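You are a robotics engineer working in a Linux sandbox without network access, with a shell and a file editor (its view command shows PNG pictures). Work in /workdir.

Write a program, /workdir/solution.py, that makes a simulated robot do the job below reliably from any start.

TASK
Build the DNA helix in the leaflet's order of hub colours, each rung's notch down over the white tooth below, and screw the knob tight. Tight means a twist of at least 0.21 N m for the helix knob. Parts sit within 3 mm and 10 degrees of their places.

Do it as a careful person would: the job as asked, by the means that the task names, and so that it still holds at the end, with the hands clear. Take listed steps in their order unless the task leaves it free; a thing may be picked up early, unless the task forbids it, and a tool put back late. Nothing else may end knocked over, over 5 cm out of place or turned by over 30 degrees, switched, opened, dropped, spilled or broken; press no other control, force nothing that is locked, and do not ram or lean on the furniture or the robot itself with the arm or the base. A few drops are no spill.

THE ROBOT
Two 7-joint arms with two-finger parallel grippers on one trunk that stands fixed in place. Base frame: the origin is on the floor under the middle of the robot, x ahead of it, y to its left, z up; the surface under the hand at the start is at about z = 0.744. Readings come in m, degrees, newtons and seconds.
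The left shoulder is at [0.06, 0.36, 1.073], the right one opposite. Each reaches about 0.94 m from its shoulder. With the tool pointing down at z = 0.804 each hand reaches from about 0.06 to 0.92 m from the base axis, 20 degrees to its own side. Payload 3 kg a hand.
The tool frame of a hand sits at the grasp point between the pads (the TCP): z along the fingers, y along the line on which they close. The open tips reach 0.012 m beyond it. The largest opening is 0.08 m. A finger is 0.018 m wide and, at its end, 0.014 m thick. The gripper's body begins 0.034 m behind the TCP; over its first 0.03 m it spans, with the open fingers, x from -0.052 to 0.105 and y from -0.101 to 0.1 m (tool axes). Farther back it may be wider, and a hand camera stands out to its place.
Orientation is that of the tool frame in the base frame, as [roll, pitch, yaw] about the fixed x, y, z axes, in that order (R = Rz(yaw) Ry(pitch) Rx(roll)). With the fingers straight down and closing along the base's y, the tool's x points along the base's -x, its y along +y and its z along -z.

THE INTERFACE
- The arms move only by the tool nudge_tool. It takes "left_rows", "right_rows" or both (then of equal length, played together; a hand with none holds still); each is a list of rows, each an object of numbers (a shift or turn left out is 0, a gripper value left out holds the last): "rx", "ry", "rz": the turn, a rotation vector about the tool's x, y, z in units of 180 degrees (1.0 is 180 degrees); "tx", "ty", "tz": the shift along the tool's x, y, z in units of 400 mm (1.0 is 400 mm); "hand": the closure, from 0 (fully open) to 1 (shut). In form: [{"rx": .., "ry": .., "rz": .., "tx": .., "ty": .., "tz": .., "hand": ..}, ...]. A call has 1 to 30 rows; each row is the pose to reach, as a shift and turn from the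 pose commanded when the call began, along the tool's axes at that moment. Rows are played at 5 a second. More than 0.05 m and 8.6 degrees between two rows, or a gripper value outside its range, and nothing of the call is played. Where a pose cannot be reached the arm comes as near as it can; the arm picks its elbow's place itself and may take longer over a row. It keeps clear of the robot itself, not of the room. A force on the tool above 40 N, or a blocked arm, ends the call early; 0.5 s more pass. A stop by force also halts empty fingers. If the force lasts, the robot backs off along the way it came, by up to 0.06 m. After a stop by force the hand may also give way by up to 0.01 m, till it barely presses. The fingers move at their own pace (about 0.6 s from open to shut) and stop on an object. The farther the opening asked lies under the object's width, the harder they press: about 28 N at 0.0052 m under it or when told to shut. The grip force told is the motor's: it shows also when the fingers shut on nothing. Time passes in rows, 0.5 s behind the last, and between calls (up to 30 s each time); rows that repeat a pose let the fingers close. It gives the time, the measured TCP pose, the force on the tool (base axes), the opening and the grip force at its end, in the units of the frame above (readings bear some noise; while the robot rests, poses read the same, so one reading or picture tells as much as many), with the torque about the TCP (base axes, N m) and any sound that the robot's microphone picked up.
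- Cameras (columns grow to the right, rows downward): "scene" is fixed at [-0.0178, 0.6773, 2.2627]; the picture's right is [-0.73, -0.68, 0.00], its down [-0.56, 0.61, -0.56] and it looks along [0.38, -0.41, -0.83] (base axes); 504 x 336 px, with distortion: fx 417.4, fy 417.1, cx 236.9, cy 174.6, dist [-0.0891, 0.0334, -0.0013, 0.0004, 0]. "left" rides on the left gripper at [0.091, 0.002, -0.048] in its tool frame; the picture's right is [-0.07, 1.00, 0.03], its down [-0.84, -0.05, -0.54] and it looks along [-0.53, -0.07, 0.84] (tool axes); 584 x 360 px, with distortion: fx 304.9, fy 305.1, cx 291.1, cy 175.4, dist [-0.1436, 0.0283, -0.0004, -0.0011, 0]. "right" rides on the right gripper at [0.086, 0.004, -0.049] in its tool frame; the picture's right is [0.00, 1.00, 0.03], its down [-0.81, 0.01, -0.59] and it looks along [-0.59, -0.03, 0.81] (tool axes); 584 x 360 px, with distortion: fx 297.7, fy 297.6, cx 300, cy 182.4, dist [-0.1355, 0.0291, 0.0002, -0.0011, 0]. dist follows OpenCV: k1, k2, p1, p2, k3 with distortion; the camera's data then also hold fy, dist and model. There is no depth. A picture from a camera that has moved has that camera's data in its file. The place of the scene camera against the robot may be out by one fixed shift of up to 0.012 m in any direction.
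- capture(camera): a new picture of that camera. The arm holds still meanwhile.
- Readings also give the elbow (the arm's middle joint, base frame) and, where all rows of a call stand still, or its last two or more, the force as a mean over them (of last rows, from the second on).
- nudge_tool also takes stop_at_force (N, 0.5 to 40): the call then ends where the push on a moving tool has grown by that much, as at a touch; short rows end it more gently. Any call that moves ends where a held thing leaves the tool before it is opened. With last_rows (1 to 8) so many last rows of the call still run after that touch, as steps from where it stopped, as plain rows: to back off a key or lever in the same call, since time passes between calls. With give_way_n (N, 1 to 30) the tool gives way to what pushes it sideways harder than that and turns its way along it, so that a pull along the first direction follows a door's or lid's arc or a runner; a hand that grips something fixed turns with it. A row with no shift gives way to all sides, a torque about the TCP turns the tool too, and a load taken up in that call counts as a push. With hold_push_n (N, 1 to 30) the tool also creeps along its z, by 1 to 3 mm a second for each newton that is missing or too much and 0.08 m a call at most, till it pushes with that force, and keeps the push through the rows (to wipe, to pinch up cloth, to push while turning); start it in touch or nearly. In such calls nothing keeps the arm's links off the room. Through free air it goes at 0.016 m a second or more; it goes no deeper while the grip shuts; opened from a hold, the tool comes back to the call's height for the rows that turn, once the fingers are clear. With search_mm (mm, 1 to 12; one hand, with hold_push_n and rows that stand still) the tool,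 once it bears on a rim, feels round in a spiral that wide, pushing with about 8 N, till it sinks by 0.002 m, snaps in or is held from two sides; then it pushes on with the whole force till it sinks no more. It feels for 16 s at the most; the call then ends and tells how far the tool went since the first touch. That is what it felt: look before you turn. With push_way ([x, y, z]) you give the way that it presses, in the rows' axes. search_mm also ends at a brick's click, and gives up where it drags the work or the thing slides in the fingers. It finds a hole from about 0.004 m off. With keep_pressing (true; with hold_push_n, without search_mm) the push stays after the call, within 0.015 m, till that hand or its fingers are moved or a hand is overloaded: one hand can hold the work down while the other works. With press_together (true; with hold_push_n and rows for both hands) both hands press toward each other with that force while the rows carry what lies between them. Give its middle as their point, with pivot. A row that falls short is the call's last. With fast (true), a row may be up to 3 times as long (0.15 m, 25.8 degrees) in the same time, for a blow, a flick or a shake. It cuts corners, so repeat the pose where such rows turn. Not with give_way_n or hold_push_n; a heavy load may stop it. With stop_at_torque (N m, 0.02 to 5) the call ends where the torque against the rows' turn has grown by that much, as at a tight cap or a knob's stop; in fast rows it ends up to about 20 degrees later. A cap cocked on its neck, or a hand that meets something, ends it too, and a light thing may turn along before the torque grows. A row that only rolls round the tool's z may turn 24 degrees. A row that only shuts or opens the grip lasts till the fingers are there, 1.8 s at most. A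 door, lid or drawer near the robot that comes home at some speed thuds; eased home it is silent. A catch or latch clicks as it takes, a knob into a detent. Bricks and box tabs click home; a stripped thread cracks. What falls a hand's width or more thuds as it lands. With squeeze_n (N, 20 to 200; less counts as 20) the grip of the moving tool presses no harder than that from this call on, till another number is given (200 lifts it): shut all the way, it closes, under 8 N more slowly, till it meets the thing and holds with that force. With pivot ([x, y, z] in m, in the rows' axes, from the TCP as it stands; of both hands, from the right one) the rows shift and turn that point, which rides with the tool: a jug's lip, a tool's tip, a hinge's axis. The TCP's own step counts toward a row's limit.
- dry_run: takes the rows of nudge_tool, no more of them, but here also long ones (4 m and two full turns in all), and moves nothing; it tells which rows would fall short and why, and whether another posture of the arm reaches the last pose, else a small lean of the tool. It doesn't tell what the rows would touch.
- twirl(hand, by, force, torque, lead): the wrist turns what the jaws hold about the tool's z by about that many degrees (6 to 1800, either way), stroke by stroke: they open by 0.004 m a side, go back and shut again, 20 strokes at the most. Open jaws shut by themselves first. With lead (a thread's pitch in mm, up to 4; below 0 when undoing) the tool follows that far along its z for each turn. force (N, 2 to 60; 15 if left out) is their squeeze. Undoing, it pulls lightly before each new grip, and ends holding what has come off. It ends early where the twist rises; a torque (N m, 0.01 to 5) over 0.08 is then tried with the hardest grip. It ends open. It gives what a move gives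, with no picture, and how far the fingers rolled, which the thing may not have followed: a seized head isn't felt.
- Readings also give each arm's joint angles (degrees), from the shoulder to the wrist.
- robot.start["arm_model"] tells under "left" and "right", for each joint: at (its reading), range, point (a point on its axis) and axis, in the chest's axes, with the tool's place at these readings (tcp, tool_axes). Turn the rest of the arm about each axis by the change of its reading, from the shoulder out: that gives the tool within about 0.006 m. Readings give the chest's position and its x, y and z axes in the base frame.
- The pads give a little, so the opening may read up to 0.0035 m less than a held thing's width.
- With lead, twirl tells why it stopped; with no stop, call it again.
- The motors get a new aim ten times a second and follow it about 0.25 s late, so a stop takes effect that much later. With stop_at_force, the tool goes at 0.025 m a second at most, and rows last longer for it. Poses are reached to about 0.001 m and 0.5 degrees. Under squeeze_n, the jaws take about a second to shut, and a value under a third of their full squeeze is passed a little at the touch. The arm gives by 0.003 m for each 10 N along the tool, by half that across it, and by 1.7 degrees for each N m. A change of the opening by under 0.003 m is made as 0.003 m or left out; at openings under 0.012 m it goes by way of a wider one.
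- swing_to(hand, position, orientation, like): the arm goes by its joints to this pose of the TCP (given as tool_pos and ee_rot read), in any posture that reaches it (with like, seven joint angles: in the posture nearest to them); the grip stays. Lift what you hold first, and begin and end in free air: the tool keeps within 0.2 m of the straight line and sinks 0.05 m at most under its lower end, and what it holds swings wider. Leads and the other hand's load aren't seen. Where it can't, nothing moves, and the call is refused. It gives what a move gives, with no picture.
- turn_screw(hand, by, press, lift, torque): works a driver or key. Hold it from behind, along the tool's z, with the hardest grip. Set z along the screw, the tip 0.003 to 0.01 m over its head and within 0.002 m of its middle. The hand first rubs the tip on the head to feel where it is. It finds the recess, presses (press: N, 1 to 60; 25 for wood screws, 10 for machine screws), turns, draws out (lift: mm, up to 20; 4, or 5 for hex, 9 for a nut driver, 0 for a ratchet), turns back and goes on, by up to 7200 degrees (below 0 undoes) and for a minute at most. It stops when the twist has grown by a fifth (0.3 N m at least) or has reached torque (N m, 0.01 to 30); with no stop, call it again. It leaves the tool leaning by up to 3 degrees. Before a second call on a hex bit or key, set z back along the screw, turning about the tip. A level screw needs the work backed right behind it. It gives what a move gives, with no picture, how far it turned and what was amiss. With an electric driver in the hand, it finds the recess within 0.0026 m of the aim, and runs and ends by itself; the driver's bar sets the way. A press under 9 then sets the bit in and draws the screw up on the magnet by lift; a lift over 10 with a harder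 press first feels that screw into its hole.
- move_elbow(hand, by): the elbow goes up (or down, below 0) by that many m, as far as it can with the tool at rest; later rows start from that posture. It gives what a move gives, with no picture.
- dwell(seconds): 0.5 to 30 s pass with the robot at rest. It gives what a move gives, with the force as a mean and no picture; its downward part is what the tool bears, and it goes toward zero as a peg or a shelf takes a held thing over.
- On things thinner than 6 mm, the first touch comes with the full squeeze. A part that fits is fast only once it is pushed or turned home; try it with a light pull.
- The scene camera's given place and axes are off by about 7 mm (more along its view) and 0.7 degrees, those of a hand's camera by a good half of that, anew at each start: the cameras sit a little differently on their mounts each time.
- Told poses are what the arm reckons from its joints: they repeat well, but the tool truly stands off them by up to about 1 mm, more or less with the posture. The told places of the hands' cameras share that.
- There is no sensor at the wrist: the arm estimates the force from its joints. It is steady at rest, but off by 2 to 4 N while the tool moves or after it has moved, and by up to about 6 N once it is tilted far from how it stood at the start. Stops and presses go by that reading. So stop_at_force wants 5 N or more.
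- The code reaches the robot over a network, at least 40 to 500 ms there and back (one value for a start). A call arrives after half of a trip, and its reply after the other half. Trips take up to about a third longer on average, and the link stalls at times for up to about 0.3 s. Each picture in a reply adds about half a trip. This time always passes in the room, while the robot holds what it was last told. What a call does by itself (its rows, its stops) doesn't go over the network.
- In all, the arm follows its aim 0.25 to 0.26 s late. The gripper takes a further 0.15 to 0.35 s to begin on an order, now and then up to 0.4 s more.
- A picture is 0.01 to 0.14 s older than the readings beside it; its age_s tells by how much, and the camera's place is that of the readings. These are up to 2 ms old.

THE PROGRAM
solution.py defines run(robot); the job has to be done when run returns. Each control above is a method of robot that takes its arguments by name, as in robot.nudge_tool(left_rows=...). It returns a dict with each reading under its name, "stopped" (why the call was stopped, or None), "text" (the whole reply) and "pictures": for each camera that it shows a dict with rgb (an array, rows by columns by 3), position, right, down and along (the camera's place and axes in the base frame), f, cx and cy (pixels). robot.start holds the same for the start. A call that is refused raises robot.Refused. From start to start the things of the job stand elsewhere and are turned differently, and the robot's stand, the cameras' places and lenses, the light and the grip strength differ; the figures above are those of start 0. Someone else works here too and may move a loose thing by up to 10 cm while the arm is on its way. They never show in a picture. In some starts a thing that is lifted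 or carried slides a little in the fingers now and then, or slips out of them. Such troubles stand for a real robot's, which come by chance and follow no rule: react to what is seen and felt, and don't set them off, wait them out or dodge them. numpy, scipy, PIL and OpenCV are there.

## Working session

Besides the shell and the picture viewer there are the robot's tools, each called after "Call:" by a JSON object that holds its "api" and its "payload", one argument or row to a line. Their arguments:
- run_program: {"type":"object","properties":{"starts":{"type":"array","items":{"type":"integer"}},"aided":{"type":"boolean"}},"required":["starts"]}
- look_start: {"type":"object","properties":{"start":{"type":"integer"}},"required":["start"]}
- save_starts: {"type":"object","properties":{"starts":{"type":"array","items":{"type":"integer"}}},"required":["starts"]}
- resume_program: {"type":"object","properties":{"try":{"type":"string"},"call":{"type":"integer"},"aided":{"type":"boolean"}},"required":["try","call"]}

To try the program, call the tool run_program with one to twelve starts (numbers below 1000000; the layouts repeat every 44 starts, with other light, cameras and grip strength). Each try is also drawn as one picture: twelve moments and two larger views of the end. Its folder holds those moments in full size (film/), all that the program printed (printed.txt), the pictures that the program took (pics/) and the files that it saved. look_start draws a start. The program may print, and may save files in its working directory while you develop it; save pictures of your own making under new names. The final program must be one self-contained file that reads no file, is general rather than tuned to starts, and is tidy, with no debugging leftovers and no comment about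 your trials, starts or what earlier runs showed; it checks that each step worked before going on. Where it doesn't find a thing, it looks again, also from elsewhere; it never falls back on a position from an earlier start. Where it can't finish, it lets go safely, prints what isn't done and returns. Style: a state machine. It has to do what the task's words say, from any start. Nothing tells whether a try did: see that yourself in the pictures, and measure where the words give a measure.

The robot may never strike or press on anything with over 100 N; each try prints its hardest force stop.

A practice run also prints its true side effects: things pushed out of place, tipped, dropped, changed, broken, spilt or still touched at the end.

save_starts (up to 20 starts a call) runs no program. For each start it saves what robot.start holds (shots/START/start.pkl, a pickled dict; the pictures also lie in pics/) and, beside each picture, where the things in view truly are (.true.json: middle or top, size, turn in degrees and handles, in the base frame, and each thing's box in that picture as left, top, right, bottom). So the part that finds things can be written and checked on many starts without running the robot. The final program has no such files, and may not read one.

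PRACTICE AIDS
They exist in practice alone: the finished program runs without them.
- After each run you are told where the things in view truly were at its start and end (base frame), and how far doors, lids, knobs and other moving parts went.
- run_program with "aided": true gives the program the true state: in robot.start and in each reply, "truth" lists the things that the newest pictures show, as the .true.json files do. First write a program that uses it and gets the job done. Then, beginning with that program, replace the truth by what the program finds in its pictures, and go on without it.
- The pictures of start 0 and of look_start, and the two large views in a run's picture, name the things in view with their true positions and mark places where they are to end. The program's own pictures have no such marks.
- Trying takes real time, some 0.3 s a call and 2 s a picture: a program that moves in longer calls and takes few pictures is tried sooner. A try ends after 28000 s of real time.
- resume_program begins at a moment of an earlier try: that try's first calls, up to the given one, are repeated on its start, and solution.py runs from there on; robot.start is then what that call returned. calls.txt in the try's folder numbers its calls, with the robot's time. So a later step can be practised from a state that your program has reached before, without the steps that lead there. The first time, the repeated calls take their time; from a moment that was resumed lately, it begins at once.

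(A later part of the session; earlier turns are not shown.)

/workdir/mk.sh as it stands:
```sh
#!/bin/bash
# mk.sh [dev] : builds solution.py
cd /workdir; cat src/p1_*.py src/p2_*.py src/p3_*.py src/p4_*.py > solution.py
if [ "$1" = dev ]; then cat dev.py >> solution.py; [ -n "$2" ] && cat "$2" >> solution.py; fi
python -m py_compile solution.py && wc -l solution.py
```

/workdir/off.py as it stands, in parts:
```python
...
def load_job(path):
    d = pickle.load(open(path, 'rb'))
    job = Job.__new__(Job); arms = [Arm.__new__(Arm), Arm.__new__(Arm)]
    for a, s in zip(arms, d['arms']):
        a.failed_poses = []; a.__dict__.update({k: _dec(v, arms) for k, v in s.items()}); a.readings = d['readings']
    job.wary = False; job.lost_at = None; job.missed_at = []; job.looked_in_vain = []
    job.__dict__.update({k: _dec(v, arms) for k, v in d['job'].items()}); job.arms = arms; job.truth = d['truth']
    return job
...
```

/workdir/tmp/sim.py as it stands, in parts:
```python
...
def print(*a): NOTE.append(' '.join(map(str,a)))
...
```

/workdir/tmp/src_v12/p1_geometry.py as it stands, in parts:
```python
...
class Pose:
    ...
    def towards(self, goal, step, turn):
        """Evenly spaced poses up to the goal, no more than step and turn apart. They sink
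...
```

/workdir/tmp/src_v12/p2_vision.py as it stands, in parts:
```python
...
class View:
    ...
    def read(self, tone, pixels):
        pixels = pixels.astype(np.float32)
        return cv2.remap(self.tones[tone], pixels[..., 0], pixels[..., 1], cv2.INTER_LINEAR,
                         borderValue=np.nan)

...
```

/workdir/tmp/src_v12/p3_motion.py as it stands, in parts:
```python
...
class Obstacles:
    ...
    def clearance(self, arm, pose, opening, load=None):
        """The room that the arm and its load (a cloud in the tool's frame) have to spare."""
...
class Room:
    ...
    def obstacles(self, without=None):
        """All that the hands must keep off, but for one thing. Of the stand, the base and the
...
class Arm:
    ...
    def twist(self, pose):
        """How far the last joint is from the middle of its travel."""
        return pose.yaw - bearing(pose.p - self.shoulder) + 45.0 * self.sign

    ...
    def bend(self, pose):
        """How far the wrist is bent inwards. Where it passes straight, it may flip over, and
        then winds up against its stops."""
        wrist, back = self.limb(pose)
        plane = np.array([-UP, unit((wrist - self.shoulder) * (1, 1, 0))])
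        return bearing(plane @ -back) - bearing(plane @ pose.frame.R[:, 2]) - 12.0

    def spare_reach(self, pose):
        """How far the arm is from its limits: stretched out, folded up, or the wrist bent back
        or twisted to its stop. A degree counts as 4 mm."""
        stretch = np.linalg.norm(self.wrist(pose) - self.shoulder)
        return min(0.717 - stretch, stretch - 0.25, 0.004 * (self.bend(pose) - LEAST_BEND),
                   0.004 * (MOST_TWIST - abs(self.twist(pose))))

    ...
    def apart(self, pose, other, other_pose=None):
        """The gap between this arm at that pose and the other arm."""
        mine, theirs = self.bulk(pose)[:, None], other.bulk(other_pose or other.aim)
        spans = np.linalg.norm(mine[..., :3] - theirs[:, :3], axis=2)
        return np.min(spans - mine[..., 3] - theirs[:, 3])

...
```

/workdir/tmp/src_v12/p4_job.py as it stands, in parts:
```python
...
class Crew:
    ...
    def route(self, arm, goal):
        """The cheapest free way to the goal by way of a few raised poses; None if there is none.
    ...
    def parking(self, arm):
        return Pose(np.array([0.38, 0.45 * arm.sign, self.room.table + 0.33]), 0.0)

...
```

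```bash
cd /workdir; cat off.py; cat res.py; cat dev.py
```

```text
# offline: rebuild a Job from a pickled state
exec(open('/workdir/vt.py').read())
def _dec(v, arms=None):
    if isinstance(v, list): return [_dec(x, arms) for x in v]
    if isinstance(v, tuple) and v and isinstance(v[0], str):
        k = v[0]
        if k == 'Arm': return arms[v[1] == 'right']
        if k == 'State': return State[v[1]]
        if k == 'Frame': return Frame(v[1], v[2])
        if k == 'Pose': return Pose(*v[1:])
        if k in ('Thing', 'Grip', 'Room'): return globals()[k](**{a: _dec(b, arms) for a, b in v[1].items()})
    return v
def load_job(path):
    d = pickle.load(open(path, 'rb'))
    job = Job.__new__(Job); arms = [Arm.__new__(Arm), Arm.__new__(Arm)]
    for a, s in zip(arms, d['arms']):
        a.failed_poses = []; a.__dict__.update({k: _dec(v, arms) for k, v in s.items()}); a.readings = d['readings']
    job.wary = False; job.lost_at = None; job.missed_at = []; job.looked_in_vain = []
    job.__dict__.update({k: _dec(v, arms) for k, v in d['job'].items()}); job.arms = arms; job.truth = d['truth']
    return job
from PIL import Image
def load_shot(job, path, opening=0.08):
    pic = json.load(open(path[:-4] + '.json')); pic['rgb'] = np.array(Image.open(path).convert('RGB'))
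    arm = job.arms['right' in os.path.basename(path)]
    tool = told_frame(pic) @ arm.mount.inverse()
    return arm, (pic, moved(finger_parts(opening, 0.006), tool))
def load_view(job, path, screens=(), opening=0.08):
    arm, shot = load_shot(job, path, opening); return arm.develop(shot, screens)

def load_cap(path):
    job = load_job(path); d = pickle.load(open(path, 'rb'))
    arm = job.arms[d['hand'] == 'right']; job.who = d['who']; job.n = int(os.path.basename(path)[4:8])
    shot = (d['pic'], moved(finger_parts(float(arm.reading('opening')), 0.006), arm.tool()))
    return job, arm, shot
def caps(run, pat='*'): return sorted(glob.glob(f'/workdir/runs/{run}/cap_*_{pat}.pkl'))
def near_truth(job, p, name='helix rung'):
    T = [t for t in job.truth if t['name'] == name]
    return min(T, key=lambda t: np.linalg.norm(np.array(t['centre']) - p - UP * .009)) if T else None
# res.py RUN CALL STATE [extra.py]: builds a dev solution.py that goes on from a pickled state
import sys,subprocess,glob
run,call,state=sys.argv[1],int(sys.argv[2]),sys.argv[3]
import os; at=int(os.environ.get("AT",call)); f=glob.glob(f"/workdir/runs/{run}*/st_{call:04d}_{state}.pkl")[0]; call=at
blob=open(f,'rb').read()
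src=open('/workdir/off.py').read(); dec=src[src.index('def _dec'):src.index('def load_job')]
code=dec+f'''
_BLOB={blob!r}
def _resumed(robot):
    d = pickle.loads(_BLOB); _T['n'] = {call}; _T['truth'] = d['truth']
    arms = [Arm.__new__(Arm), Arm.__new__(Arm)]; readings = dict(d['readings']); readings.update({{k: v for k, v in robot.start.items() if k.startswith(('left_', 'right_', 'chest'))}})
    for a, s in zip(arms, d['arms']):
        a.failed_poses = []; a.__dict__.update({{k: _dec(v, arms) for k, v in s.items()}}); a.readings = readings; a.robot = robot
    real = Crew.__init__; Crew.__init__ = lambda s, r: None
    job = Job(robot); Crew.__init__ = real; job.missed_at = []; job.lost_at = None; job.false_starts = 0
    job.__dict__.update({{k: _dec(v, arms) for k, v in d['job'].items()}}); job.arms = arms
    return job
def _go(job): job.run(State['{state.upper()}'])
def _run(robot): _go(_resumed(robot))
'''
if len(sys.argv)>4: code+=open(sys.argv[4]).read()
open('/workdir/tmp/extra.py','w').write(code)
subprocess.run(['/workdir/mk.sh','dev','/workdir/tmp/extra.py'])
print(f.split('/')[3],call)


# ======================= development logging only (never part of the final file)
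import pickle, time, traceback, inspect, builtins
np.set_printoptions(precision=4, suppress=True, linewidth=200)
_log = open('log.txt', 'w'); _T = {'truth': [], 'n': 0, 'job': None, 'clock': 0, 'state': ''}
def L(*a):
    _log.write(f"[{_T['n']} {_T['clock']:.0f}s] " + ' '.join(str(x) for x in a) + '\n'); _log.flush()
def print(*a):
    e = __import__('sys').exc_info()[1]
    if e and not isinstance(e, Trouble): L('EXC', traceback.format_exc())
    L('PRINT', *a); builtins.print(f"[{_T['n']}]", *a)
def near_truth(p, name='helix rung'):
    T = [t for t in _T['truth'] if t['name'] == name]
    return min(T, key=lambda t: np.linalg.norm(np.array(t['centre']) - p - UP * .009)) if T else None
def brief(t): return None if t is None else f"{t['centre']} yaw {t['yaw']} tilt {t['tilt']} z {t['foot_top_z']}"
class Spy:
    def __init__(s, r): s.r = r; s.start = r.start; s.Refused = r.Refused
    def __getattr__(s, name):
        def f(**k):
            rep = getattr(s.r, name)(**k); _T['n'] += 1
            if rep.get('truth'):
                old = {(t['name'], tuple(t['centre'])) for t in _T['truth']}
                _T['truth'] = rep['truth']
            _T['clock'] = rep.get('clock', _T['clock'])
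            if name == 'capture':
                _T['pic'] = _T.get('pic', 0) + 1; L('  capture', k['camera'], _T['pic'])
                if _T['job']:
                    d = _plain(_T['job']); d.update(pic=rep['pictures'][k['camera']], hand=k['camera'], state=_T['state'], who=[f.function for f in inspect.stack()[1:9]])
                    pickle.dump(d, open(f"cap_{_T['n']:04d}_{_T['state']}_{k['camera']}.pkl", 'wb'))
            else:
                h = k.get('hand') or ('left' if 'left_rows' in k else 'right')
                o = {a: b for a, b in k.items() if not a.endswith('rows')}
                L('   ', name[:5], h[0], len(k.get(h + '_rows', [])), o, rep[h + '_tool_pos'], rep[h + '_ee_rot'], 'F', rep[h + '_wrist_force'], 'T', rep[h + '_torque'], 'op', rep[h + '_opening'], 'J', [round(x) for x in rep[h + '_joint angles']], ('STOP ' + rep['stopped'][:90]) if rep['stopped'] else '', [(t['yaw']) for n in ('helix knob', 'helix stand') for t in _T['truth'] if t['name'] == n] if _T['state'] == 'tighten' else '')
                extra = [l for l in rep['text'].split('\n') if l and not l.startswith(('left', 'right', 'clock', 'chest', 'truth'))]
                if extra and (name != 'nudge_tool' or any(w in rep['text'] for w in ('sound', 'short', 'heard', 'sank'))): L('     TEXT', ' | '.join(extra)[:500])
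            return rep
        return f
def spy_on(owner, name, after):
    real = owner[name] if isinstance(owner, dict) else getattr(owner, name)
    def f(*a, **k):
        r = real(*a, **k)
        try: after(r, *a, **k)
        except Exception: L('logfail', name, traceback.format_exc(limit=2))
        return r
    if isinstance(owner, dict): owner[name] = f
    else: setattr(owner, name, f)
def _state(name):
    real = getattr(Job, name)
    def f(self):
        _T['job'] = self; _T['state'] = name; L('STATE', name, 'level', len(self.room.stack))
        try: pickle.dump(_plain(self), open(f"st_{_T['n']:04d}_{name}.pkl", 'wb'))
        except Exception: L('nopickle', traceback.format_exc(limit=1))
        return real(self)
    setattr(Job, name, f)
def _enc(v):
    if isinstance(v, State): return ('State', v.name)
    if isinstance(v, Arm): return ('Arm', v.side)
    if isinstance(v, Frame): return ('Frame', v.R, v.p)
    if isinstance(v, Pose): return ('Pose', v.p, v.yaw, v.tilt, v.roll)
    if isinstance(v, Thing): return ('Thing', {k: _enc(x) for k, x in v.__dict__.items()})
    if isinstance(v, Grip): return ('Grip', {k: _enc(x) for k, x in v.__dict__.items()})
    if isinstance(v, Room): return ('Room', {k: _enc(x) for k, x in v.__dict__.items()})
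    if isinstance(v, (list, deque)): return [_enc(x) for x in v]
    return v
def _plain(job):
    return {'job': {k: _enc(v) for k, v in job.__dict__.items() if k not in ('arms', 'survey_shots')},
            'arms': [{k: _enc(v) for k, v in a.__dict__.items() if k not in ('robot', 'readings')} for a in job.arms],
            'readings': {k: v for k, v in job.arms[0].readings.items() if k.startswith(('left_', 'right_', 'chest'))}, 'truth': _T['truth']}
for _s in State:
    if hasattr(Job, _s.name.lower()): _state(_s.name.lower())
G = globals()
def _stock(r, job, shots):
    R = job.room
    L('stock', r, len(R.rungs), 'rungs', len(R.trays), 'trays; stand', R.stand and R.stand.p, 'knob', R.knob and R.knob.p, 'true', brief(near_truth(np.zeros(3), 'helix knob')))
spy_on(Job, 'take_stock', _stock)
spy_on(Job, 'feel_table', lambda r, job, arm: L('table', arm.side, round(r, 4), brief(near_truth(np.zeros(3), 'helix stand'))))
spy_on(G, 'fit_mounts', lambda r, s: L('mount', r and [f.p for f in r], Counter(x[0] for x in s)))
spy_on(G, 'read_header', lambda r, *a: L('header', r and (''.join(c[0] for c in r[0]), r[1].p)))
spy_on(G, 'find_tooth', lambda r, v, foot: L('tooth', r, len(v), foot, brief(near_truth(foot, 'helix stand'))))
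spy_on(G, 'rod_offset', lambda r, *a: L('rod', r[0], r[1] if r[1] is None else round(r[1] * 1000, 2)))
for _n in ('look_at_rung', 'look_at_knob'): spy_on(Job, _n, lambda r, job, t: L('close', r.colour, r.p, round(r.yaw, 1), round(r.lean), round(r.roll), 'true', brief(near_truth(r.p, 'helix rung' if r.colour else 'helix knob'))))
spy_on(Job, 'pick_up', lambda r, job, arm, g, t: L('pick', r, arm.side, 'w', g.width, 'tilt', g.local.tilt, 'op', g.opening, 'cost', round(g.cost, 2), 'true', brief(near_truth(t.p + UP * .05, 'helix rung' if t.colour else 'helix knob'))))
def _fit(r, views, parts, frame, spread, screens=()):
    who = inspect.stack()[2].function
    if who != 'find_rungs':
        d = frame.inverse() @ r.frame
        L('fit', who, 'd', (d.p * 1000).round(1), Rotation.from_matrix(d.R).as_rotvec(degrees=True).round(1), 'sup', round(r.support, 2), r.seen, '| at', r.frame.p, round(bearing(r.frame.R[:, 0]), 1), 'true', brief(near_truth(r.frame.p, 'helix knob' if len(parts) == 2 else 'helix rung')))
spy_on(G, 'fit_thing', _fit)
spy_on(G, 'find_threaded', lambda r, v, g, f: L('found_threaded', r, bar_match(v, g.p + UP * BAR_HIGH, g.colour).max()))
def _thr(r, views, goal, foot):
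    d = goal.frame.inverse() @ r.frame
    L('threaded', goal.colour, len(views), round(r.support, 2), r.seen, d and ((d.p * 1000).round(1), Rotation.from_matrix(d.R).as_rotvec(degrees=True).round(1)), 'true', brief(near_truth(goal.p)), 'goal yaw', round(wrap(goal.yaw), 1))
spy_on(G, 'fit_threaded', _thr)
def _lost(r, arm):
    if arm.held is not None and not r and not _T.get('lost'): _T['lost'] = 1; L('LOST', arm.held.name, arm.reading('opening'))
    if r: _T['lost'] = 0
spy_on(Arm, 'holds', _lost)
def _odd(r, job, shots):
    for t in _T['truth']:
        if t['name'] in ('helix rung', 'helix knob', 'helix stand') and t['tilt']: L('ODD', t['name'], brief(t))
spy_on(Job, 'take_stock', _odd)
spy_on(Job, 'tighten', lambda r, job: L('twist', job.twists, brief(near_truth(np.zeros(3), 'helix knob')), brief(near_truth(np.zeros(3), 'helix stand'))))
spy_on(Job, 'run_down', lambda r, job: L('rundown', brief(near_truth(np.zeros(3), 'helix knob')), brief(near_truth(np.zeros(3), 'helix stand'))))
spy_on(Job, 'check_knob', lambda r, job: L('knobgap', round(job.knob_gap * 1000, 2), r, brief(near_truth(np.zeros(3), 'helix knob'))))
spy_on(Job, 'feel_in', lambda r, job, st, d, sp, n: L('feel_in', n, r, (turned(st.yaw).T @ (job.placer.aim.p - st.p) / sp)[:2].round()))
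spy_on(G, 'rung_as_it_lies', lambda r, v, h: L('lies', len(v), round(r[0], 2), r[1].middle, round(r[1].yaw), round(r[1].lean, 1), round(r[1].roll, 1), 'letters', round(lettering(v, r[1]), 2)))
spy_on(Job, 'plan_righting', lambda r, j, k: L('righting', r and (r.arm.side, round(r.grip.on(r.thing).tilt), round(r.grip.on(r.target).tilt), round(r.target.lean + r.target.roll), r.grip.local.p)))
spy_on(Job, 'untangle', lambda r, j, a: L('UNTANGLE', a.side))
_run = run
def run(robot):
    t0 = time.process_time()
    try: _run(Spy(robot))
    except Exception: L(traceback.format_exc()); builtins.print(traceback.format_exc()[-150:])
    L('END cpu', round(time.process_time() - t0), 'MB', __import__('resource').getrusage(0).ru_maxrss // 1024); builtins.print('calls', _T['n'], 'clock', _T['clock'])
```

```bash
cd /workdir; ./mk.sh; cat > tmp/t22.py <<'E'
exec(open('/workdir/off.py').read())
job = load_job('runs/050_start22/st_0343_recover.pkl')
L,R = job.arms
ob = job.room.obstacles()
print(R.aim, L.aim)
print('apart', R.apart(R.aim, L), 'clear', ob.clearance(R,R.aim,R.opening), 'spare', R.spare_reach(R.aim), 'bend', R.bend(R.aim), 'twist', R.twist(R.aim))
g = job.parking(R)
print('goal', R.apart(g, L), ob.clearance(R,g,R.opening), R.spare_reach(g), R.bend(g), R.twist(g))
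print(job.route(R,g))
for p in R.aim.towards(g,0.015,7):
    print(p.p.round(3), round(p.yaw), round(p.tilt), 'apart %.3f clear %.3f spare %.3f bend %.1f twist %.1f'%(R.apart(p, L), ob.clearance(R,p,R.opening), R.spare_reach(p), R.bend(p), R.twist(p)))
E
python3 tmp/t22.py
```

```text
2438 solution.py
Pose(p=array([ 0.7901, -0.2599,  1.0791]), yaw=np.float64(110.7), tilt=np.float64(22.099999999999998), roll=np.float64(0.30000000000001315)) Pose(p=array([ 0.6855, -0.1168,  0.9658]), yaw=np.float64(21.0), tilt=np.float64(27.300000000000008), roll=np.float64(-6.3611093629270335e-15))
apart 0.04682029420472147 clear 0.039999999999999994 spare 0.014042295890367096 bend 91.65918873895706 twist 57.893164331093686
goal 0.1494126259212471 0.039999999999999994 0.06913308996740969 64.56116149123538 -29.29136217098425
None
[ 0.777 -0.266  1.079] 107 21 apart 0.042 clear 0.040 spare 0.032 bend 85.5 twist 54.7
[ 0.764 -0.272  1.079] 104 21 apart 0.038 clear 0.040 spare 0.051 bend 80.7 twist 51.4
[ 0.75  -0.278  1.078] 100 20 apart 0.036 clear 0.040 spare 0.068 bend 76.7 twist 48.2
[ 0.737 -0.284  1.078] 96 19 apart 0.035 clear 0.040 spare 0.086 bend 73.1 twist 45.0
[ 0.724 -0.291  1.078] 93 19 apart 0.037 clear 0.040 spare 0.103 bend 70.0 twist 41.9
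[ 0.711 -0.297  1.078] 89 18 apart 0.039 clear 0.040 spare 0.120 bend 67.2 twist 38.7
[ 0.697 -0.303  1.077] 86 17 apart 0.043 clear 0.040 spare 0.136 bend 64.7 twist 35.6
[ 0.684 -0.309  1.077] 82 16 apart 0.046 clear 0.040 spare 0.152 bend 62.5 twist 32.5
[ 0.671 -0.315  1.077] 79 16 apart 0.046 clear 0.040 spare 0.167 bend 60.6 twist 29.4
[ 0.658 -0.321  1.077] 75 15 apart 0.046 clear 0.040 spare 0.182 bend 58.9 twist 26.3
[ 0.645 -0.327  1.076] 71 14 apart 0.048 clear 0.040 spare 0.197 bend 57.4 twist 23.2
[ 0.631 -0.333  1.076] 68 14 apart 0.050 clear 0.040 spare 0.211 bend 56.1 twist 20.2
[ 0.618 -0.34   1.076] 64 13 apart 0.054 clear 0.040 spare 0.225 bend 55.1 twist 17.2
[ 0.605 -0.346  1.075] 61 12 apart 0.058 clear 0.040 spare 0.229 bend 54.3 twist 14.2
[ 0.592 -0.352  1.075] 57 11 apart 0.063 clear 0.040 spare 0.216 bend 53.6 twist 11.3
[ 0.578 -0.358  1.075] 54 11 apart 0.068 clear 0.040 spare 0.204 bend 53.2 twist 8.3
[ 0.565 -0.364  1.075] 50 10 apart 0.075 clear 0.040 spare 0.192 bend 53.0 twist 5.5
[ 0.552 -0.37   1.074] 46 9 apart 0.080 clear 0.040 spare 0.181 bend 52.9 twist 2.6
[ 0.539 -0.376  1.074] 43 9 apart 0.082 clear 0.040 spare 0.170 bend 53.0 twist -0.2
[ 0.526 -0.383  1.074] 39 8 apart 0.084 clear 0.040 spare 0.159 bend 53.3 twist -2.9
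[ 0.512 -0.389  1.074] 36 7 apart 0.087 clear 0.040 spare 0.149 bend 53.7 twist -5.7
[ 0.499 -0.395  1.073] 32 6 apart 0.091 clear 0.040 spare 0.139 bend 54.3 twist -8.3
[ 0.486 -0.401  1.073] 29 6 apart 0.095 clear 0.040 spare 0.130 bend 55.0 twist -10.9
[ 0.473 -0.407  1.073] 25 5 apart 0.100 clear 0.040 spare 0.121 bend 55.9 twist -13.5
[ 0.459 -0.413  1.073] 21 4 apart 0.106 clear 0.040 spare 0.112 bend 56.8 twist -16.0
[ 0.446 -0.419  1.072] 18 4 apart 0.112 clear 0.040 spare 0.104 bend 57.9 twist -18.4
[ 0.433 -0.425  1.072] 14 3 apart 0.118 clear 0.040 spare 0.096 bend 59.1 twist -20.8
[ 0.42  -0.432  1.072] 11 2 apart 0.125 clear 0.040 spare 0.089 bend 60.3 twist -23.0
[ 0.406 -0.438  1.072] 7 1 apart 0.133 clear 0.040 spare 0.082 bend 61.7 twist -25.2
[ 0.393 -0.444  1.071] 4 1 apart 0.141 clear 0.040 spare 0.075 bend 63.1 twist -27.3
[ 0.38  -0.45   1.071] 0 0 apart 0.149 clear 0.040 spare 0.069 bend 64.6 twist -29.3
```

```bash
cd /workdir; cat src/p1_geometry.py
```

```text
"""Builds the DNA helix in the leaflet's order and screws the knob tight.

Each rung is fetched from its tray and laid on the bare table, taken again by one bar with
the hand leaning away from the hub (so that the hand passes the rod), lined up over the rod
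while the other hand's camera watches, and led all the way down on to the tooth below.
The knob is set on the same way, spun down, and tightened by the wrist's torque reading.
The state machine is the class Job at the end of the file.
Lengths are in metres, angles in degrees, and places in the base frame unless told otherwise.
"""
from collections import Counter, deque, namedtuple
from dataclasses import dataclass, field, replace
from enum import Enum, auto
from functools import cached_property, lru_cache
from heapq import heappop, heappush
from itertools import count, islice, product

import cv2
import numpy as np
from scipy.ndimage import gaussian_filter1d, maximum_filter1d
from scipy.optimize import least_squares
from scipy.spatial.transform import Rotation

# ---------------------------------------------------------------------------- the kit
# A rung's own frame: origin under the hub, the bar of the hub's colour along -x, the notch
# along -y. The stand's frame is that of the lowest rung, at the height of the table.
RUNG_COUNT = 10
TWIST, NOTCH = 36.0, -90.0
HUB_RADIUS, HUB_HEIGHT, HOLE_RADIUS = 0.016, 0.015, 0.0045
BAR_ROOT, BAR_END, BAR_HALF, BAR_LOW, BAR_HIGH = 0.0155, 0.049, 0.0056, 0.002, 0.0116
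RUNG_HALF, CAP_ORBIT, CAP_HALF = 0.058, 0.053, 0.0165
TOOTH_ORBIT, TOOTH_HEIGHT = 0.012, 0.004
BASE_RADIUS, BASE_HEIGHT, COLLAR_TOP = 0.0648, 0.0145, 0.026
ROD_RADIUS, ROD_TOP, THREAD_LENGTH, PITCH = 0.004, 0.191, 0.016, 0.00125
KNOB_RADIUS, KNOB_HEIGHT, STEM_RADIUS, STEM_HEIGHT = 0.016, 0.021, 0.007, 0.007
HEAD_RADIUS, HEAD_MIDDLE, FALLEN_LEAN = 0.0146, 0.014, 44.0
TRAY_HALF, TRAY_FLOOR, TRAY_RIM, TRAY_WALL = (0.155, 0.1125), 0.004, 0.016, 0.003
SHEET_WIDTH, SHEET_LEAN = 0.42, 28.0
HEADER_HEIGHT, HEADER_END, LETTER_SIZE = 0.2545, 0.18, 0.00784
PARTNER = {"red": "green", "green": "red", "blue": "yellow", "yellow": "blue"}
# For each paint: its hue, how far off that it still counts, and its chroma in poor light.
PAINTS = {"red": (33.0, 40.0, 0.22), "yellow": (78.0, 40.0, 0.22),
          "green": (157.0, 60.0, 0.18), "blue": (251.0, 60.0, 0.21)}
TRAY_HUE = 72.0

# ---------------------------------------------------------------------------- geometry
UP = np.array([0.0, 0.0, 1.0])
FINGERS_DOWN = np.diag([-1.0, 1.0, -1.0])
MOST_SINK = 0.015


def wrap(angle):
    return (angle + 180.0) % 360.0 - 180.0


def unit(vector):
    return vector / np.linalg.norm(vector)


def heading(angle):
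    """The level unit vector(s) at this bearing."""
    angle = np.radians(angle)
    return np.stack([np.cos(angle), np.sin(angle), np.zeros_like(angle)], axis=-1)


def bearing(vector):
    return np.degrees(np.arctan2(vector[1], vector[0]))


def gap(a, b):
    """The level distance between two points."""
    return float(np.hypot(a[0] - b[0], a[1] - b[1]))


def turned(yaw=0.0, pitch=0.0, roll=0.0):
    """Rz(yaw) Ry(pitch) Rx(roll)."""
    angles = np.radians([yaw, pitch, roll])
    (cz, cy, cx), (sz, sy, sx) = np.cos(angles), np.sin(angles)
    return np.array([[cz * cy, cz * sy * sx - sz * cx, cz * sy * cx + sz * sx],
                     [sz * cy, sz * sy * sx + cz * cx, sz * sy * cx - cz * sx],
                     [-sy, cy * sx, cy * cx]])


class Frame(namedtuple("Frame", "R p")):
    """A rigid placement: axes as the columns of R, origin p."""

    def __call__(self, points):
        return np.asarray(points) @ self.R.T + self.p

    def __matmul__(self, inner):
        return Frame(self.R @ inner.R, self(inner.p))

    def inverse(self):
        return Frame(self.R.T, -self.R.T @ self.p)

    def offset(self, other):
        """How far the two frames lie apart, a degree counting as 1.5 mm."""
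        turn = np.degrees(Rotation.from_matrix(self.R.T @ other.R).magnitude())
        return max(np.linalg.norm(self.p - other.p), 0.0015 * turn)


def placed(p, yaw=0.0, pitch=0.0, roll=0.0):
    return Frame(turned(yaw, pitch, roll), np.asarray(p, float))


@dataclass(eq=False)
class Thing:
    """Something at rest: p is the point under its middle, as low as it reaches. A fallen thing
    may lean about its y and roll about its x."""
    p: np.ndarray
    yaw: float = 0.0
    colour: str = ""
    lean: float = 0.0
    roll: float = 0.0

    @property
    def frame(self):
        if not self.lean and not self.roll:
            return placed(self.p, self.yaw)
        return (placed(self.middle, self.yaw, self.lean, self.roll)
                @ placed(-UP * (HUB_HEIGHT / 2 if self.colour else HEAD_MIDDLE)))

    @property
    def middle(self):
        """The middle of a rung's hub, or of the knob's head."""
        *level, cosine = turned(0.0, self.lean, self.roll)[:, 2]
        sine = np.hypot(*level)
        if self.colour:
            return self.p + UP * (HUB_RADIUS * sine + HUB_HEIGHT / 2 * abs(cosine))
        return self.p + UP * max(STEM_RADIUS * sine + HEAD_MIDDLE * cosine,
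                                 HEAD_RADIUS * sine + (HEAD_MIDDLE - STEM_HEIGHT) * abs(cosine))

    @property
    def fallen(self):
        """The angle by which it has fallen over; 0 if it would come to rest upright."""
        angle = self.roll if self.colour else self.lean
        return angle if abs(angle) > 25.0 else 0.0

    def around(self, middle):
        return replace(self, p=self.p + middle - self.middle)

    def tipped(self, angle):
        """The same thing if it had fallen over by this angle."""
        return replace(self, lean=0.0, roll=angle) if self.colour else replace(self, lean=angle)

    @property
    def name(self):
        return f"{self.colour} rung" if self.colour else "knob"

    def is_like(self, other):
        """Whether both are sightings of the same thing. A fallen rung may lie across another."""
        alike = self.colour == other.colour and abs(wrap(self.yaw - other.yaw)) < 25.0
        return gap(self.p, other.p) < (0.028 if alike else 0.01)

    def turnings(self):
        """All ways to tell how it lies; there are several for the knob, as it is round."""
        if self.colour:
            return [self]
        if self.lean % 180:
            return [self, replace(self, yaw=self.yaw + 180.0, lean=-self.lean)]
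        return [replace(self, yaw=yaw) for yaw in range(0, 360, 20)]


@dataclass(frozen=True, eq=False)
class Pose:
    """A place of the TCP. At yaw 0 the hand's camera looks along +x; a positive tilt swings
    the fingers forward, which brings the camera down. Yaw counts on past a half turn."""
    p: np.ndarray
    yaw: float
    tilt: float = 0.0
    roll: float = 0.0

    @staticmethod
    def of(frame, near):
        """The pose of a tool's frame, with its yaw counted near the one given."""
        angles = Rotation.from_matrix(frame.R @ FINGERS_DOWN).as_euler("ZYX", degrees=True)
        return Pose(frame.p, near + wrap(angles[0] - near), -angles[1], angles[2])

    @cached_property
    def frame(self):
        return Frame(turned(self.yaw, -self.tilt, self.roll) @ FINGERS_DOWN, self.p)

    def shifted(self, shift):
        return replace(self, p=self.p + shift)

    def at_height(self, z):
        return self.shifted(UP * (z - self.p[2]))

    def backed_off(self, distance):
        return self.shifted(-self.frame.R[:, 2] * distance)

    def towards(self, goal, step, turn):
        """Evenly spaced poses up to the goal, no more than step and turn apart. They sink
        slowly, as something may have been moved under the hand."""
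        swing = np.array([goal.yaw - self.yaw, goal.tilt - self.tilt, goal.roll - self.roll])
        shift = goal.p - self.p
        steps = int(np.ceil(max(np.linalg.norm(shift) / step, np.linalg.norm(swing) / turn,
                                -shift[2] / MOST_SINK, 1)))
        start = np.array([self.yaw, self.tilt, self.roll])
        return [Pose(self.p + shift * share, *(start + swing * share))
                for share in np.arange(1, steps + 1) / steps]
```

```bash
cd /workdir; cat runs/050_start34/printed.txt | head -60; awk '{n=substr($1,2)+0} n>=828 && n<=885' runs/050_start34/log.txt | cut -c1-230
```

```text
[88] The leaflet's order: red, blue, green, yellow, yellow, red, green, blue, red, yellow
[665] THREAD: the red rung has slid in the fingers
[841] ALIGN: the left arm was stopped: stopped in row 8 (left hand): the held thing left the tool; the commanded pose is now the measured one
[871] FETCH: the knob is not where it was
[893] FETCH: the knob is not where it was
[923] FETCH: the knob is not where it was
[948] FETCH: the knob is not where it was
[977] FETCH: the knob is not where it was
[1027] FETCH: the knob is not where it was
[1081] FETCH: the knob is not where it was
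[1135] FETCH: the knob is not where it was
[1185] FETCH: the knob is not where it was
[1241] FETCH: no knob is to be seen
[1291] FETCH: the knob is not where it was
[1341] FETCH: the knob is not where it was
[1392] FETCH: the knob is not where it was
[1442] FETCH: the knob is not where it was
[1497] FETCH: the knob is not where it was
[1553] FETCH: no knob is to be seen
[1556] Not done: 0 rungs are still to be set, and the knob is not tight.
calls 1556 clock 2355.4
[828 1305s]     nudge l 11 {} [0.4223, -0.0122, 0.8604] [179.8, -8.0, 135.3] F [-0.2, -0.2, 1.2] T [0.07, -0.12, 0.01] op 0.0801 J [44, 18, 2, 128, -1, 42, 2]  
[829 1306s]     nudge l 1 {} [0.4222, -0.0123, 0.8605] [179.8, -8.0, 135.4] F [-0.4, -0.3, 1.4] T [0.07, -0.16, 0.0] op 0.0801 J [44, 18, 2, 128, -1, 42, 2]  
[830 1306s]   capture left 136
[830 1306s] close  [0.4235 0.0041 0.7339] 0.5 0 0 true [0.423, 0.004, 0.744] yaw 105.0 tilt 0 z [0.734, 0.755]
[831 1307s]     nudge l 1 {} [0.4222, -0.0123, 0.8604] [179.8, -8.0, 135.4] F [-0.3, -0.3, 1.2] T [0.08, -0.14, 0.01] op 0.05 J [44, 18, 2, 128, -1, 42, 2]  
[832 1308s]     nudge l 1 {} [0.4222, -0.0124, 0.8605] [179.8, -8.0, 135.4] F [-0.3, -0.4, 1.4] T [0.09, -0.14, 0.01] op 0.05 J [44, 18, 2, 128, -1, 42, 2]  
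[833 1310s]     nudge l 6 {} [0.4239, 0.0042, 0.8023] [179.7, 0.1, 99.9] F [0.6, -1.0, 0.8] T [0.25, -0.29, 0.15] op 0.05 J [37, 23, 6, 135, -7, 22, -30]  
[834 1310s]     nudge l 1 {} [0.4239, 0.0041, 0.8024] [179.7, 0.1, 100.0] F [0.4, -0.8, 1.0] T [0.22, -0.31, 0.15] op 0.05 J [37, 23, 6, 135, -7, 22, -30]  
[835 1310s]   capture left 137
[835 1310s] fit still_there d [-0.6 -0.   0. ] [ 0.  0. -0.] sup 0.72 92 | at [0.4234 0.0047 0.7339] -80.0 true [0.423, 0.004, 0.744] yaw 105.0 tilt 0 z [0.734, 0.755]
[836 1312s]     nudge l 3 {} [0.4241, 0.0042, 0.7781] [179.8, 0.0, 100.1] F [1.4, 0.1, 1.9] T [0.13, -0.02, 0.13] op 0.05 J [38, 27, 6, 134, -8, 20, -30]  
[837 1314s]     nudge l 10 {'stop_at_force': 8.0} [0.4241, 0.0046, 0.7522] [179.8, 0.0, 100.1] F [-0.2, 1.1, 0.4] T [-0.02, -0.14, 0.16] op 0.05 J [39, 31, 4, 133, -7, 17, -30]  
[838 1316s]     nudge l 1 {} [0.4239, 0.0045, 0.7522] [179.8, 0.0, 100.1] F [-0.1, 1.3, 0.5] T [-0.04, -0.13, 0.16] op 0.0311 J [39, 31, 4, 133, -7, 17, -30]  
[839 1317s]     nudge l 1 {} [0.4239, 0.0045, 0.7522] [179.8, 0.0, 100.1] F [-0.3, 1.2, 0.5] T [-0.04, -0.14, 0.16] op 0.0311 J [39, 31, 4, 133, -7, 17, -30]  
[840 1318s]     nudge l 6 {} [0.4237, 0.0042, 0.8023] [179.8, 0.0, 100.1] F [0.0, 0.5, 0.6] T [0.16, -0.16, 0.25] op 0.0311 J [38, 23, 6, 135, -6, 22, -31]  
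[840 1318s] pick True left w 0.031 tilt 0.0 op 0.05 cost 0.0 true [0.424, 0.004, 0.795] yaw 105.0 tilt 0 z [0.784, 0.805]
[840 1318s] STATE align level 10
[841 1321s]     nudge l 15 {} [0.4774, 0.0063, 0.9549] [-179.9, 0.1, 85.5] F [-0.2, 2.0, 2.0] T [-0.12, -0.24, -0.02] op 0.0 J [32, 9, 9, 126, -2, 45, -53] STOP stopped in row 8 (left hand): the held thing left the tool; the comma
[841 1321s]      TEXT heard: thud | stopped in row 8 (left hand): the held thing left the tool; the commanded pose is now the measured one
[841 1321s] PRINT ALIGN: the left arm was stopped: stopped in row 8 (left hand): the held thing left the tool; the commanded pose is now the measured one
[841 1321s] STATE recover level 10
[841 1321s] LOST knob 0.0
[842 1322s]     nudge l 1 {} [0.4776, 0.0066, 0.9553] [-179.9, 0.1, 85.5] F [0.3, 1.5, 1.3] T [-0.1, -0.21, 0.0] op 0.0497 J [32, 9, 9, 126, -2, 45, -53]  
[843 1323s]     nudge l 1 {} [0.4775, 0.0066, 0.9553] [-179.9, 0.1, 85.5] F [0.3, 1.6, 1.2] T [-0.11, -0.22, 0.0] op 0.0497 J [32, 9, 9, 126, -2, 45, -53]  
[844 1324s]     nudge l 3 {'stop_at_force': 8.0} [0.4778, 0.0069, 0.9598] [-179.9, 0.1, 85.5] F [1.0, -0.3, 1.2] T [0.14, -0.15, 0.05] op 0.0497 J [31, 8, 9, 126, -2, 46, -53]  
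[845 1325s]     nudge r 2 {'stop_at_force': 8.0} [0.379, -0.4491, 1.0635] [-179.9, -0.1, 180.0] F [1.1, 1.0, 0.2] T [-0.06, 0.13, -0.06] op 0.0504 J [1, -41, -16, 156, -11, 64, -6]  
[846 1329s]     nudge l 14 {} [0.3798, 0.4503, 1.0643] [179.9, 0.0, 179.9] F [0.8, 0.3, -0.1] T [0.04, -0.04, 0.16] op 0.0497 J [-6, -40, -9, 156, -7, 64, -10]  
[846 1329s] STATE survey level 10
[847 1332s]     nudge l 10 {} [0.5604, 0.1713, 1.1088] [179.9, -18.0, -179.9] F [1.4, 0.8, 0.8] T [-0.01, -0.14, 0.03] op 0.0497 J [9, 7, 10, 102, 4, 88, 18]  
[848 1334s]     nudge l 1 {} [0.5598, 0.1696, 1.1088] [179.9, -18.0, -179.9] F [2.1, 1.3, 0.2] T [-0.1, -0.1, 0.08] op 0.0794 J [9, 7, 10, 102, 5, 88, 19]  
[849 1335s]     nudge l 1 {} [0.5598, 0.1697, 1.1089] [179.9, -18.0, -179.9] F [2.1, 1.6, 0.3] T [-0.13, -0.09, 0.08] op 0.0794 J [9, 7, 10, 102, 5, 88, 19]  
[850 1336s]     nudge l 1 {} [0.5598, 0.1697, 1.1089] [179.9, -18.0, -179.9] F [2.1, 1.4, 0.2] T [-0.11, -0.09, 0.08] op 0.0794 J [9, 7, 10, 102, 5, 88, 19]  
[851 1336s]   capture left 138
[852 1337s]     nudge l 4 {} [0.6404, 0.1697, 1.1087] [179.9, -3.2, 180.0] F [1.8, 0.9, -0.3] T [-0.05, 0.04, 0.1] op 0.0794 J [10, 12, 9, 97, -1, 74, 19]  
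[853 1338s]     nudge l 1 {} [0.6402, 0.1698, 1.1088] [179.9, -3.1, -179.9] F [1.8, 0.8, 0.1] T [-0.03, 0.04, 0.1] op 0.0794 J [10, 12, 9, 97, -1, 74, 19]  
[854 1338s]   capture left 139
[855 1340s]     nudge r 7 {} [0.56, -0.2988, 1.1085] [180.0, -18.0, -179.8] F [1.7, -0.2, 0.6] T [0.12, 0.17, -0.07] op 0.0504 J [12, 2, -6, 108, 2, 88, 6]  
[856 1341s]     nudge r 1 {} [0.5598, -0.2996, 1.1087] [180.0, -18.0, -179.8] F [1.6, 0.0, 0.4] T [0.1, 0.19, -0.08] op 0.0801 J [12, 2, -6, 108, 2, 88, 5]  
[857 1342s]     nudge r 1 {} [0.5599, -0.2996, 1.1087] [180.0, -18.0, -179.8] F [1.6, 0.0, 0.4] T [0.1, 0.18, -0.09] op 0.0801 J [12, 2, -6, 108, 2, 88, 5]  
[858 1343s]     nudge r 1 {} [0.5599, -0.2996, 1.1087] [180.0, -18.0, -179.8] F [1.6, 0.1, 0.4] T [0.09, 0.18, -0.08] op 0.0801 J [12, 2, -6, 108, 2, 88, 5]  
[859 1343s]   capture right 140
[860 1344s]     nudge r 4 {} [0.6398, -0.3003, 1.1089] [-179.9, -3.3, -179.8] F [0.4, -0.2, 0.8] T [0.1, 0.15, -0.09] op 0.0801 J [12, 7, -6, 104, 1, 73, 5]  
[861 1345s]     nudge r 1 {} [0.6398, -0.3002, 1.1089] [-179.9, -3.2, -179.8] F [0.4, -0.1, 0.8] T [0.1, 0.15, -0.1] op 0.0801 J [12, 7, -6, 104, 1, 73, 5]  
[862 1345s]   capture right 141
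[862 1345s] stock True 0 rungs 2 trays; stand [ 0.5899 -0.0682  0.7339] knob [0.9233 0.1115 0.7339] true None
[862 1345s] STATE fetch level 10
[863 1352s]     nudge l 17 {} [0.8711, 0.1795, 0.8737] [180.0, 22.1, 118.8] F [0.5, 0.3, 1.3] T [0.01, -0.11, 0.14] op 0.0794 J [-2, 64, 22, 56, -2, 49, -54]  
[864 1353s]     nudge l 1 {} [0.8711, 0.1793, 0.874] [180.0, 22.1, 118.9] F [0.3, 0.1, 1.4] T [0.02, -0.12, 0.15] op 0.0794 J [-2, 64, 22, 56, -2, 49, -54]  
[865 1353s]   capture left 142
[866 1355s]     nudge l 7 {} [0.8396, 0.1224, 0.8754] [-179.8, 22.2, 163.9] F [0.6, 0.2, 0.1] T [0.02, -0.09, 0.25] op 0.0794 J [16, 52, 1, 75, -2, 30, 2]  
[867 1356s]     nudge l 1 {} [0.8396, 0.1226, 0.8752] [-179.9, 22.1, 163.8] F [0.7, 0.3, -0.1] T [0.0, -0.09, 0.25] op 0.0794 J [16, 52, 2, 75, -2, 30, 2]  
[868 1356s]   capture left 143
[869 1357s]     nudge l 4 {} [0.8561, 0.1455, 0.8802] [180.0, 18.1, 143.9] F [-1.0, -1.3, -0.3] T [0.11, -0.36, 0.2] op 0.0794 J [7, 57, 11, 64, -2, 42, -23]  
[870 1358s]     nudge l 1 {} [0.8561, 0.1453, 0.8803] [-180.0, 18.1, 144.0] F [-1.1, -0.9, -0.1] T [0.08, -0.35, 0.18] op 0.0794 J [7, 57, 11, 64, -2, 42, -23]  
[871 1358s]   capture left 144
[871 1358s] PRINT FETCH: the knob is not where it was
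[871 1358s] STATE recover level 10
[872 1362s]     nudge l 17 {'stop_at_force': 8.0} [0.8561, 0.1446, 0.9591] [-180.0, 18.1, 144.0] F [0.7, -0.3, -0.4] T [0.13, -0.15, 0.21] op 0.0794 J [7, 51, 11, 64, -2, 49, -22]  
[873 1363s]     nudge r 2 {'stop_at_force': 8.0} [0.6399, -0.2996, 1.1088] [-179.9, -3.3, -179.8] F [-1.5, -0.1, 0.9] T [0.02, -0.14, -0.16] op 0.0801 J [12, 7, -6, 104, 1, 73, 5]  
[874 1367s]     nudge l 16 {} [0.3803, 0.4498, 1.0646] [179.9, -0.1, 179.8] F [-0.1, 0.6, 1.4] T [0.02, -0.27, 0.1] op 0.0794 J [-12, -39, -3, 156, -2, 63, -14]  
[875 1369s]     nudge r 9 {} [0.3795, -0.4495, 1.0623] [179.7, 0.5, 179.9] F [0.9, 0.0, -0.5] T [0.02, 0.01, 0.0] op 0.0801 J [1, -41, -16, 156, -11, 64, -6]  
[875 1369s] STATE survey level 10
[876 1372s]     nudge l 10 {} [0.5603, 0.1697, 1.1094] [179.7, -18.1, -179.9] F [0.6, 1.7, 0.5] T [-0.1, -0.11, 0.19] op 0.0794 J [2, 8, 18, 101, 4, 89, 19]  
[877 1372s]     nudge l 1 {} [0.5602, 0.1699, 1.1094] [179.7, -18.1, -179.9] F [0.7, 1.6, 0.6] T [-0.1, -0.1, 0.18] op 0.0794 J [2, 8, 18, 101, 4, 89, 19]  
[878 1372s]   capture left 145
[879 1374s]     nudge l 4 {} [0.6403, 0.1699, 1.1091] [180.0, -3.2, -179.9] F [-0.2, 0.2, 0.0] T [-0.15, -0.17, 0.04] op 0.0794 J [3, 12, 16, 97, -2, 74, 20]  
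[880 1375s]     nudge l 1 {} [0.6402, 0.1698, 1.1092] [180.0, -3.2, -179.9] F [-0.6, 0.4, 0.3] T [-0.18, -0.22, 0.04] op 0.0794 J [3, 12, 16, 97, -2, 74, 20]  
[881 1375s]   capture left 146
[882 1377s]     nudge r 7 {} [0.56, -0.2996, 1.1084] [179.9, -17.8, 179.9] F [0.2, 0.9, 1.8] T [0.02, 0.14, 0.01] op 0.0801 J [12, 2, -6, 108, 2, 88, 6]  
[883 1378s]     nudge r 1 {} [0.5598, -0.2998, 1.1083] [179.9, -17.8, 179.9] F [0.2, 0.9, 1.6] T [0.02, 0.15, 0.02] op 0.0801 J [12, 2, -6, 108, 2, 88, 6]  
[884 1378s]   capture right 147
[885 1379s]     nudge r 4 {} [0.6398, -0.3006, 1.1088] [179.9, -3.0, -180.0] F [2.9, -0.8, 1.1] T [0.09, 0.46, -0.05] op 0.0801 J [12, 6, -6, 104, 1, 72, 5]  
```

```bash
cd /workdir; cat runs/050_start5283/printed.txt | head -60; grep -n "STOP" runs/050_start5283/log.txt | grep -v "grown\|touch" | cut -c1-330 | head -20
```

```text
[87] The leaflet's order: red, blue, green, yellow, yellow, red, green, blue, red, yellow
[384] FETCH: the right arm was stopped: stopped in row 5 (right hand): the held thing left the tool; the commanded pose is now the measured one
[424] FETCH: the yellow rung did not come into the hand
[661] FETCH: the blue rung did not come into the hand
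[708] FETCH: the blue rung did not come into the hand
[751] FETCH: the blue rung did not come into the hand
[795] FETCH: the blue rung did not come into the hand
[834] FETCH: the blue rung could not be gripped where it lay
[872] FETCH: the blue rung could not be gripped where it lay
[1281] The helix is built, and the knob took a twist of 0.40 N m.
calls 1281 clock 2734.3
21:[18 36s]     nudge l 30 {'stop_at_force': 6.0} [0.5752, 0.0502, 0.7549] [-179.8, 0.0, 148.9] F [-0.9, 2.1, 1.8] T [-0.04, -0.17, 0.14] op 0.0203 J [18, 40, 13, 113, -17, 28, 11] STOP stopped in row 23 (left hand): the force on the tool changed by as much as was asked; the  
22:[19 38s]     nudge l 25 {'stop_at_force': 6.0} [0.5753, 0.0502, 0.7548] [-180.0, 0.0, 149.0] F [-0.8, 2.3, 1.5] T [-0.08, -0.12, 0.12] op 0.0203 J [18, 40, 12, 113, -17, 28, 11] STOP stopped in row 4 (left hand): the force on the tool changed by as much as was asked; the c 
24:[21 43s]     nudge l 30 {'stop_at_force': 6.0} [0.5752, 0.0501, 0.7548] [-180.0, 0.0, 149.0] F [0.3, 0.1, 1.5] T [-0.02, 0.04, 0.05] op 0.0203 J [18, 40, 12, 113, -17, 28, 11] STOP stopped in row 13 (left hand): the force on the tool changed by as much as was asked; the  
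25:[22 45s]     nudge l 30 {'stop_at_force': 6.0} [0.5752, 0.0502, 0.7548] [-180.0, 0.0, 149.0] F [0.4, 0.1, 1.1] T [-0.06, -0.01, 0.07] op 0.0203 J [18, 40, 12, 113, -17, 28, 11] STOP stopped in row 6 (left hand): the force on the tool changed by as much as was asked; the c 
473:[384 769s]     nudge r 15 {} [0.6949, -0.1202, 0.8127] [-179.6, 0.1, -74.8] F [0.1, -1.3, 0.4] T [0.27, 0.01, -0.01] op 0.0 J [11, 43, 11, 96, -11, 42, -78] STOP stopped in row 5 (right hand): the held thing left the tool; the commanded pose is now the 
815:[657 1301s]     nudge r 1 {} [0.8473, -0.1265, 0.7645] [179.9, 14.3, -173.3] F [1.0, -0.6, 4.2] T [0.3, -0.07, 0.09] op 0.006 J [8, 72, 17, 54, -25, 42, 21] STOP stopped in row 1 (right hand): the force on the tool passed its limit at 40 N (the reading 
874:[704 1394s]     nudge r 1 {} [0.8542, -0.1178, 0.765] [-179.8, 14.5, -177.8] F [0.4, -2.3, 4.9] T [0.18, 0.05, 0.1] op 0.006 J [23, 75, -11, 48, 8, 44, 14] STOP stopped in row 1 (right hand): the force on the tool passed its limit at 40 N (the reading 
1251:[1008 2028s]     nudge l 18 {'stop_at_force': 6.0} [0.7413, 0.0877, 0.9481] [-179.8, 26.8, 98.2] F [-1.5, 3.7, -0.2] T [-0.29, -0.02, -0.04] op 0.0112 J [6, 36, 14, 91, 23, 45, -80] STOP stopped in row 13 (left hand): the force on the tool changed by as much as was asked; the  
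1485:[1192 2566s]     twirl l 0 {'hand': 'left', 'by': 311.38349380891987, 'lead': 1.25, 'force': 8} [0.7463, 0.0529, 0.9418] [179.7, -0.3, 161.0] F [-0.3, 2.4, -0.1] T [-0.16, 0.1, -0.06] op 0.0471 J [22, 45, 3, 70, -2, 65, 6] STOP it turns too hard, or the strokes slip, at about 0.47 N m 
```

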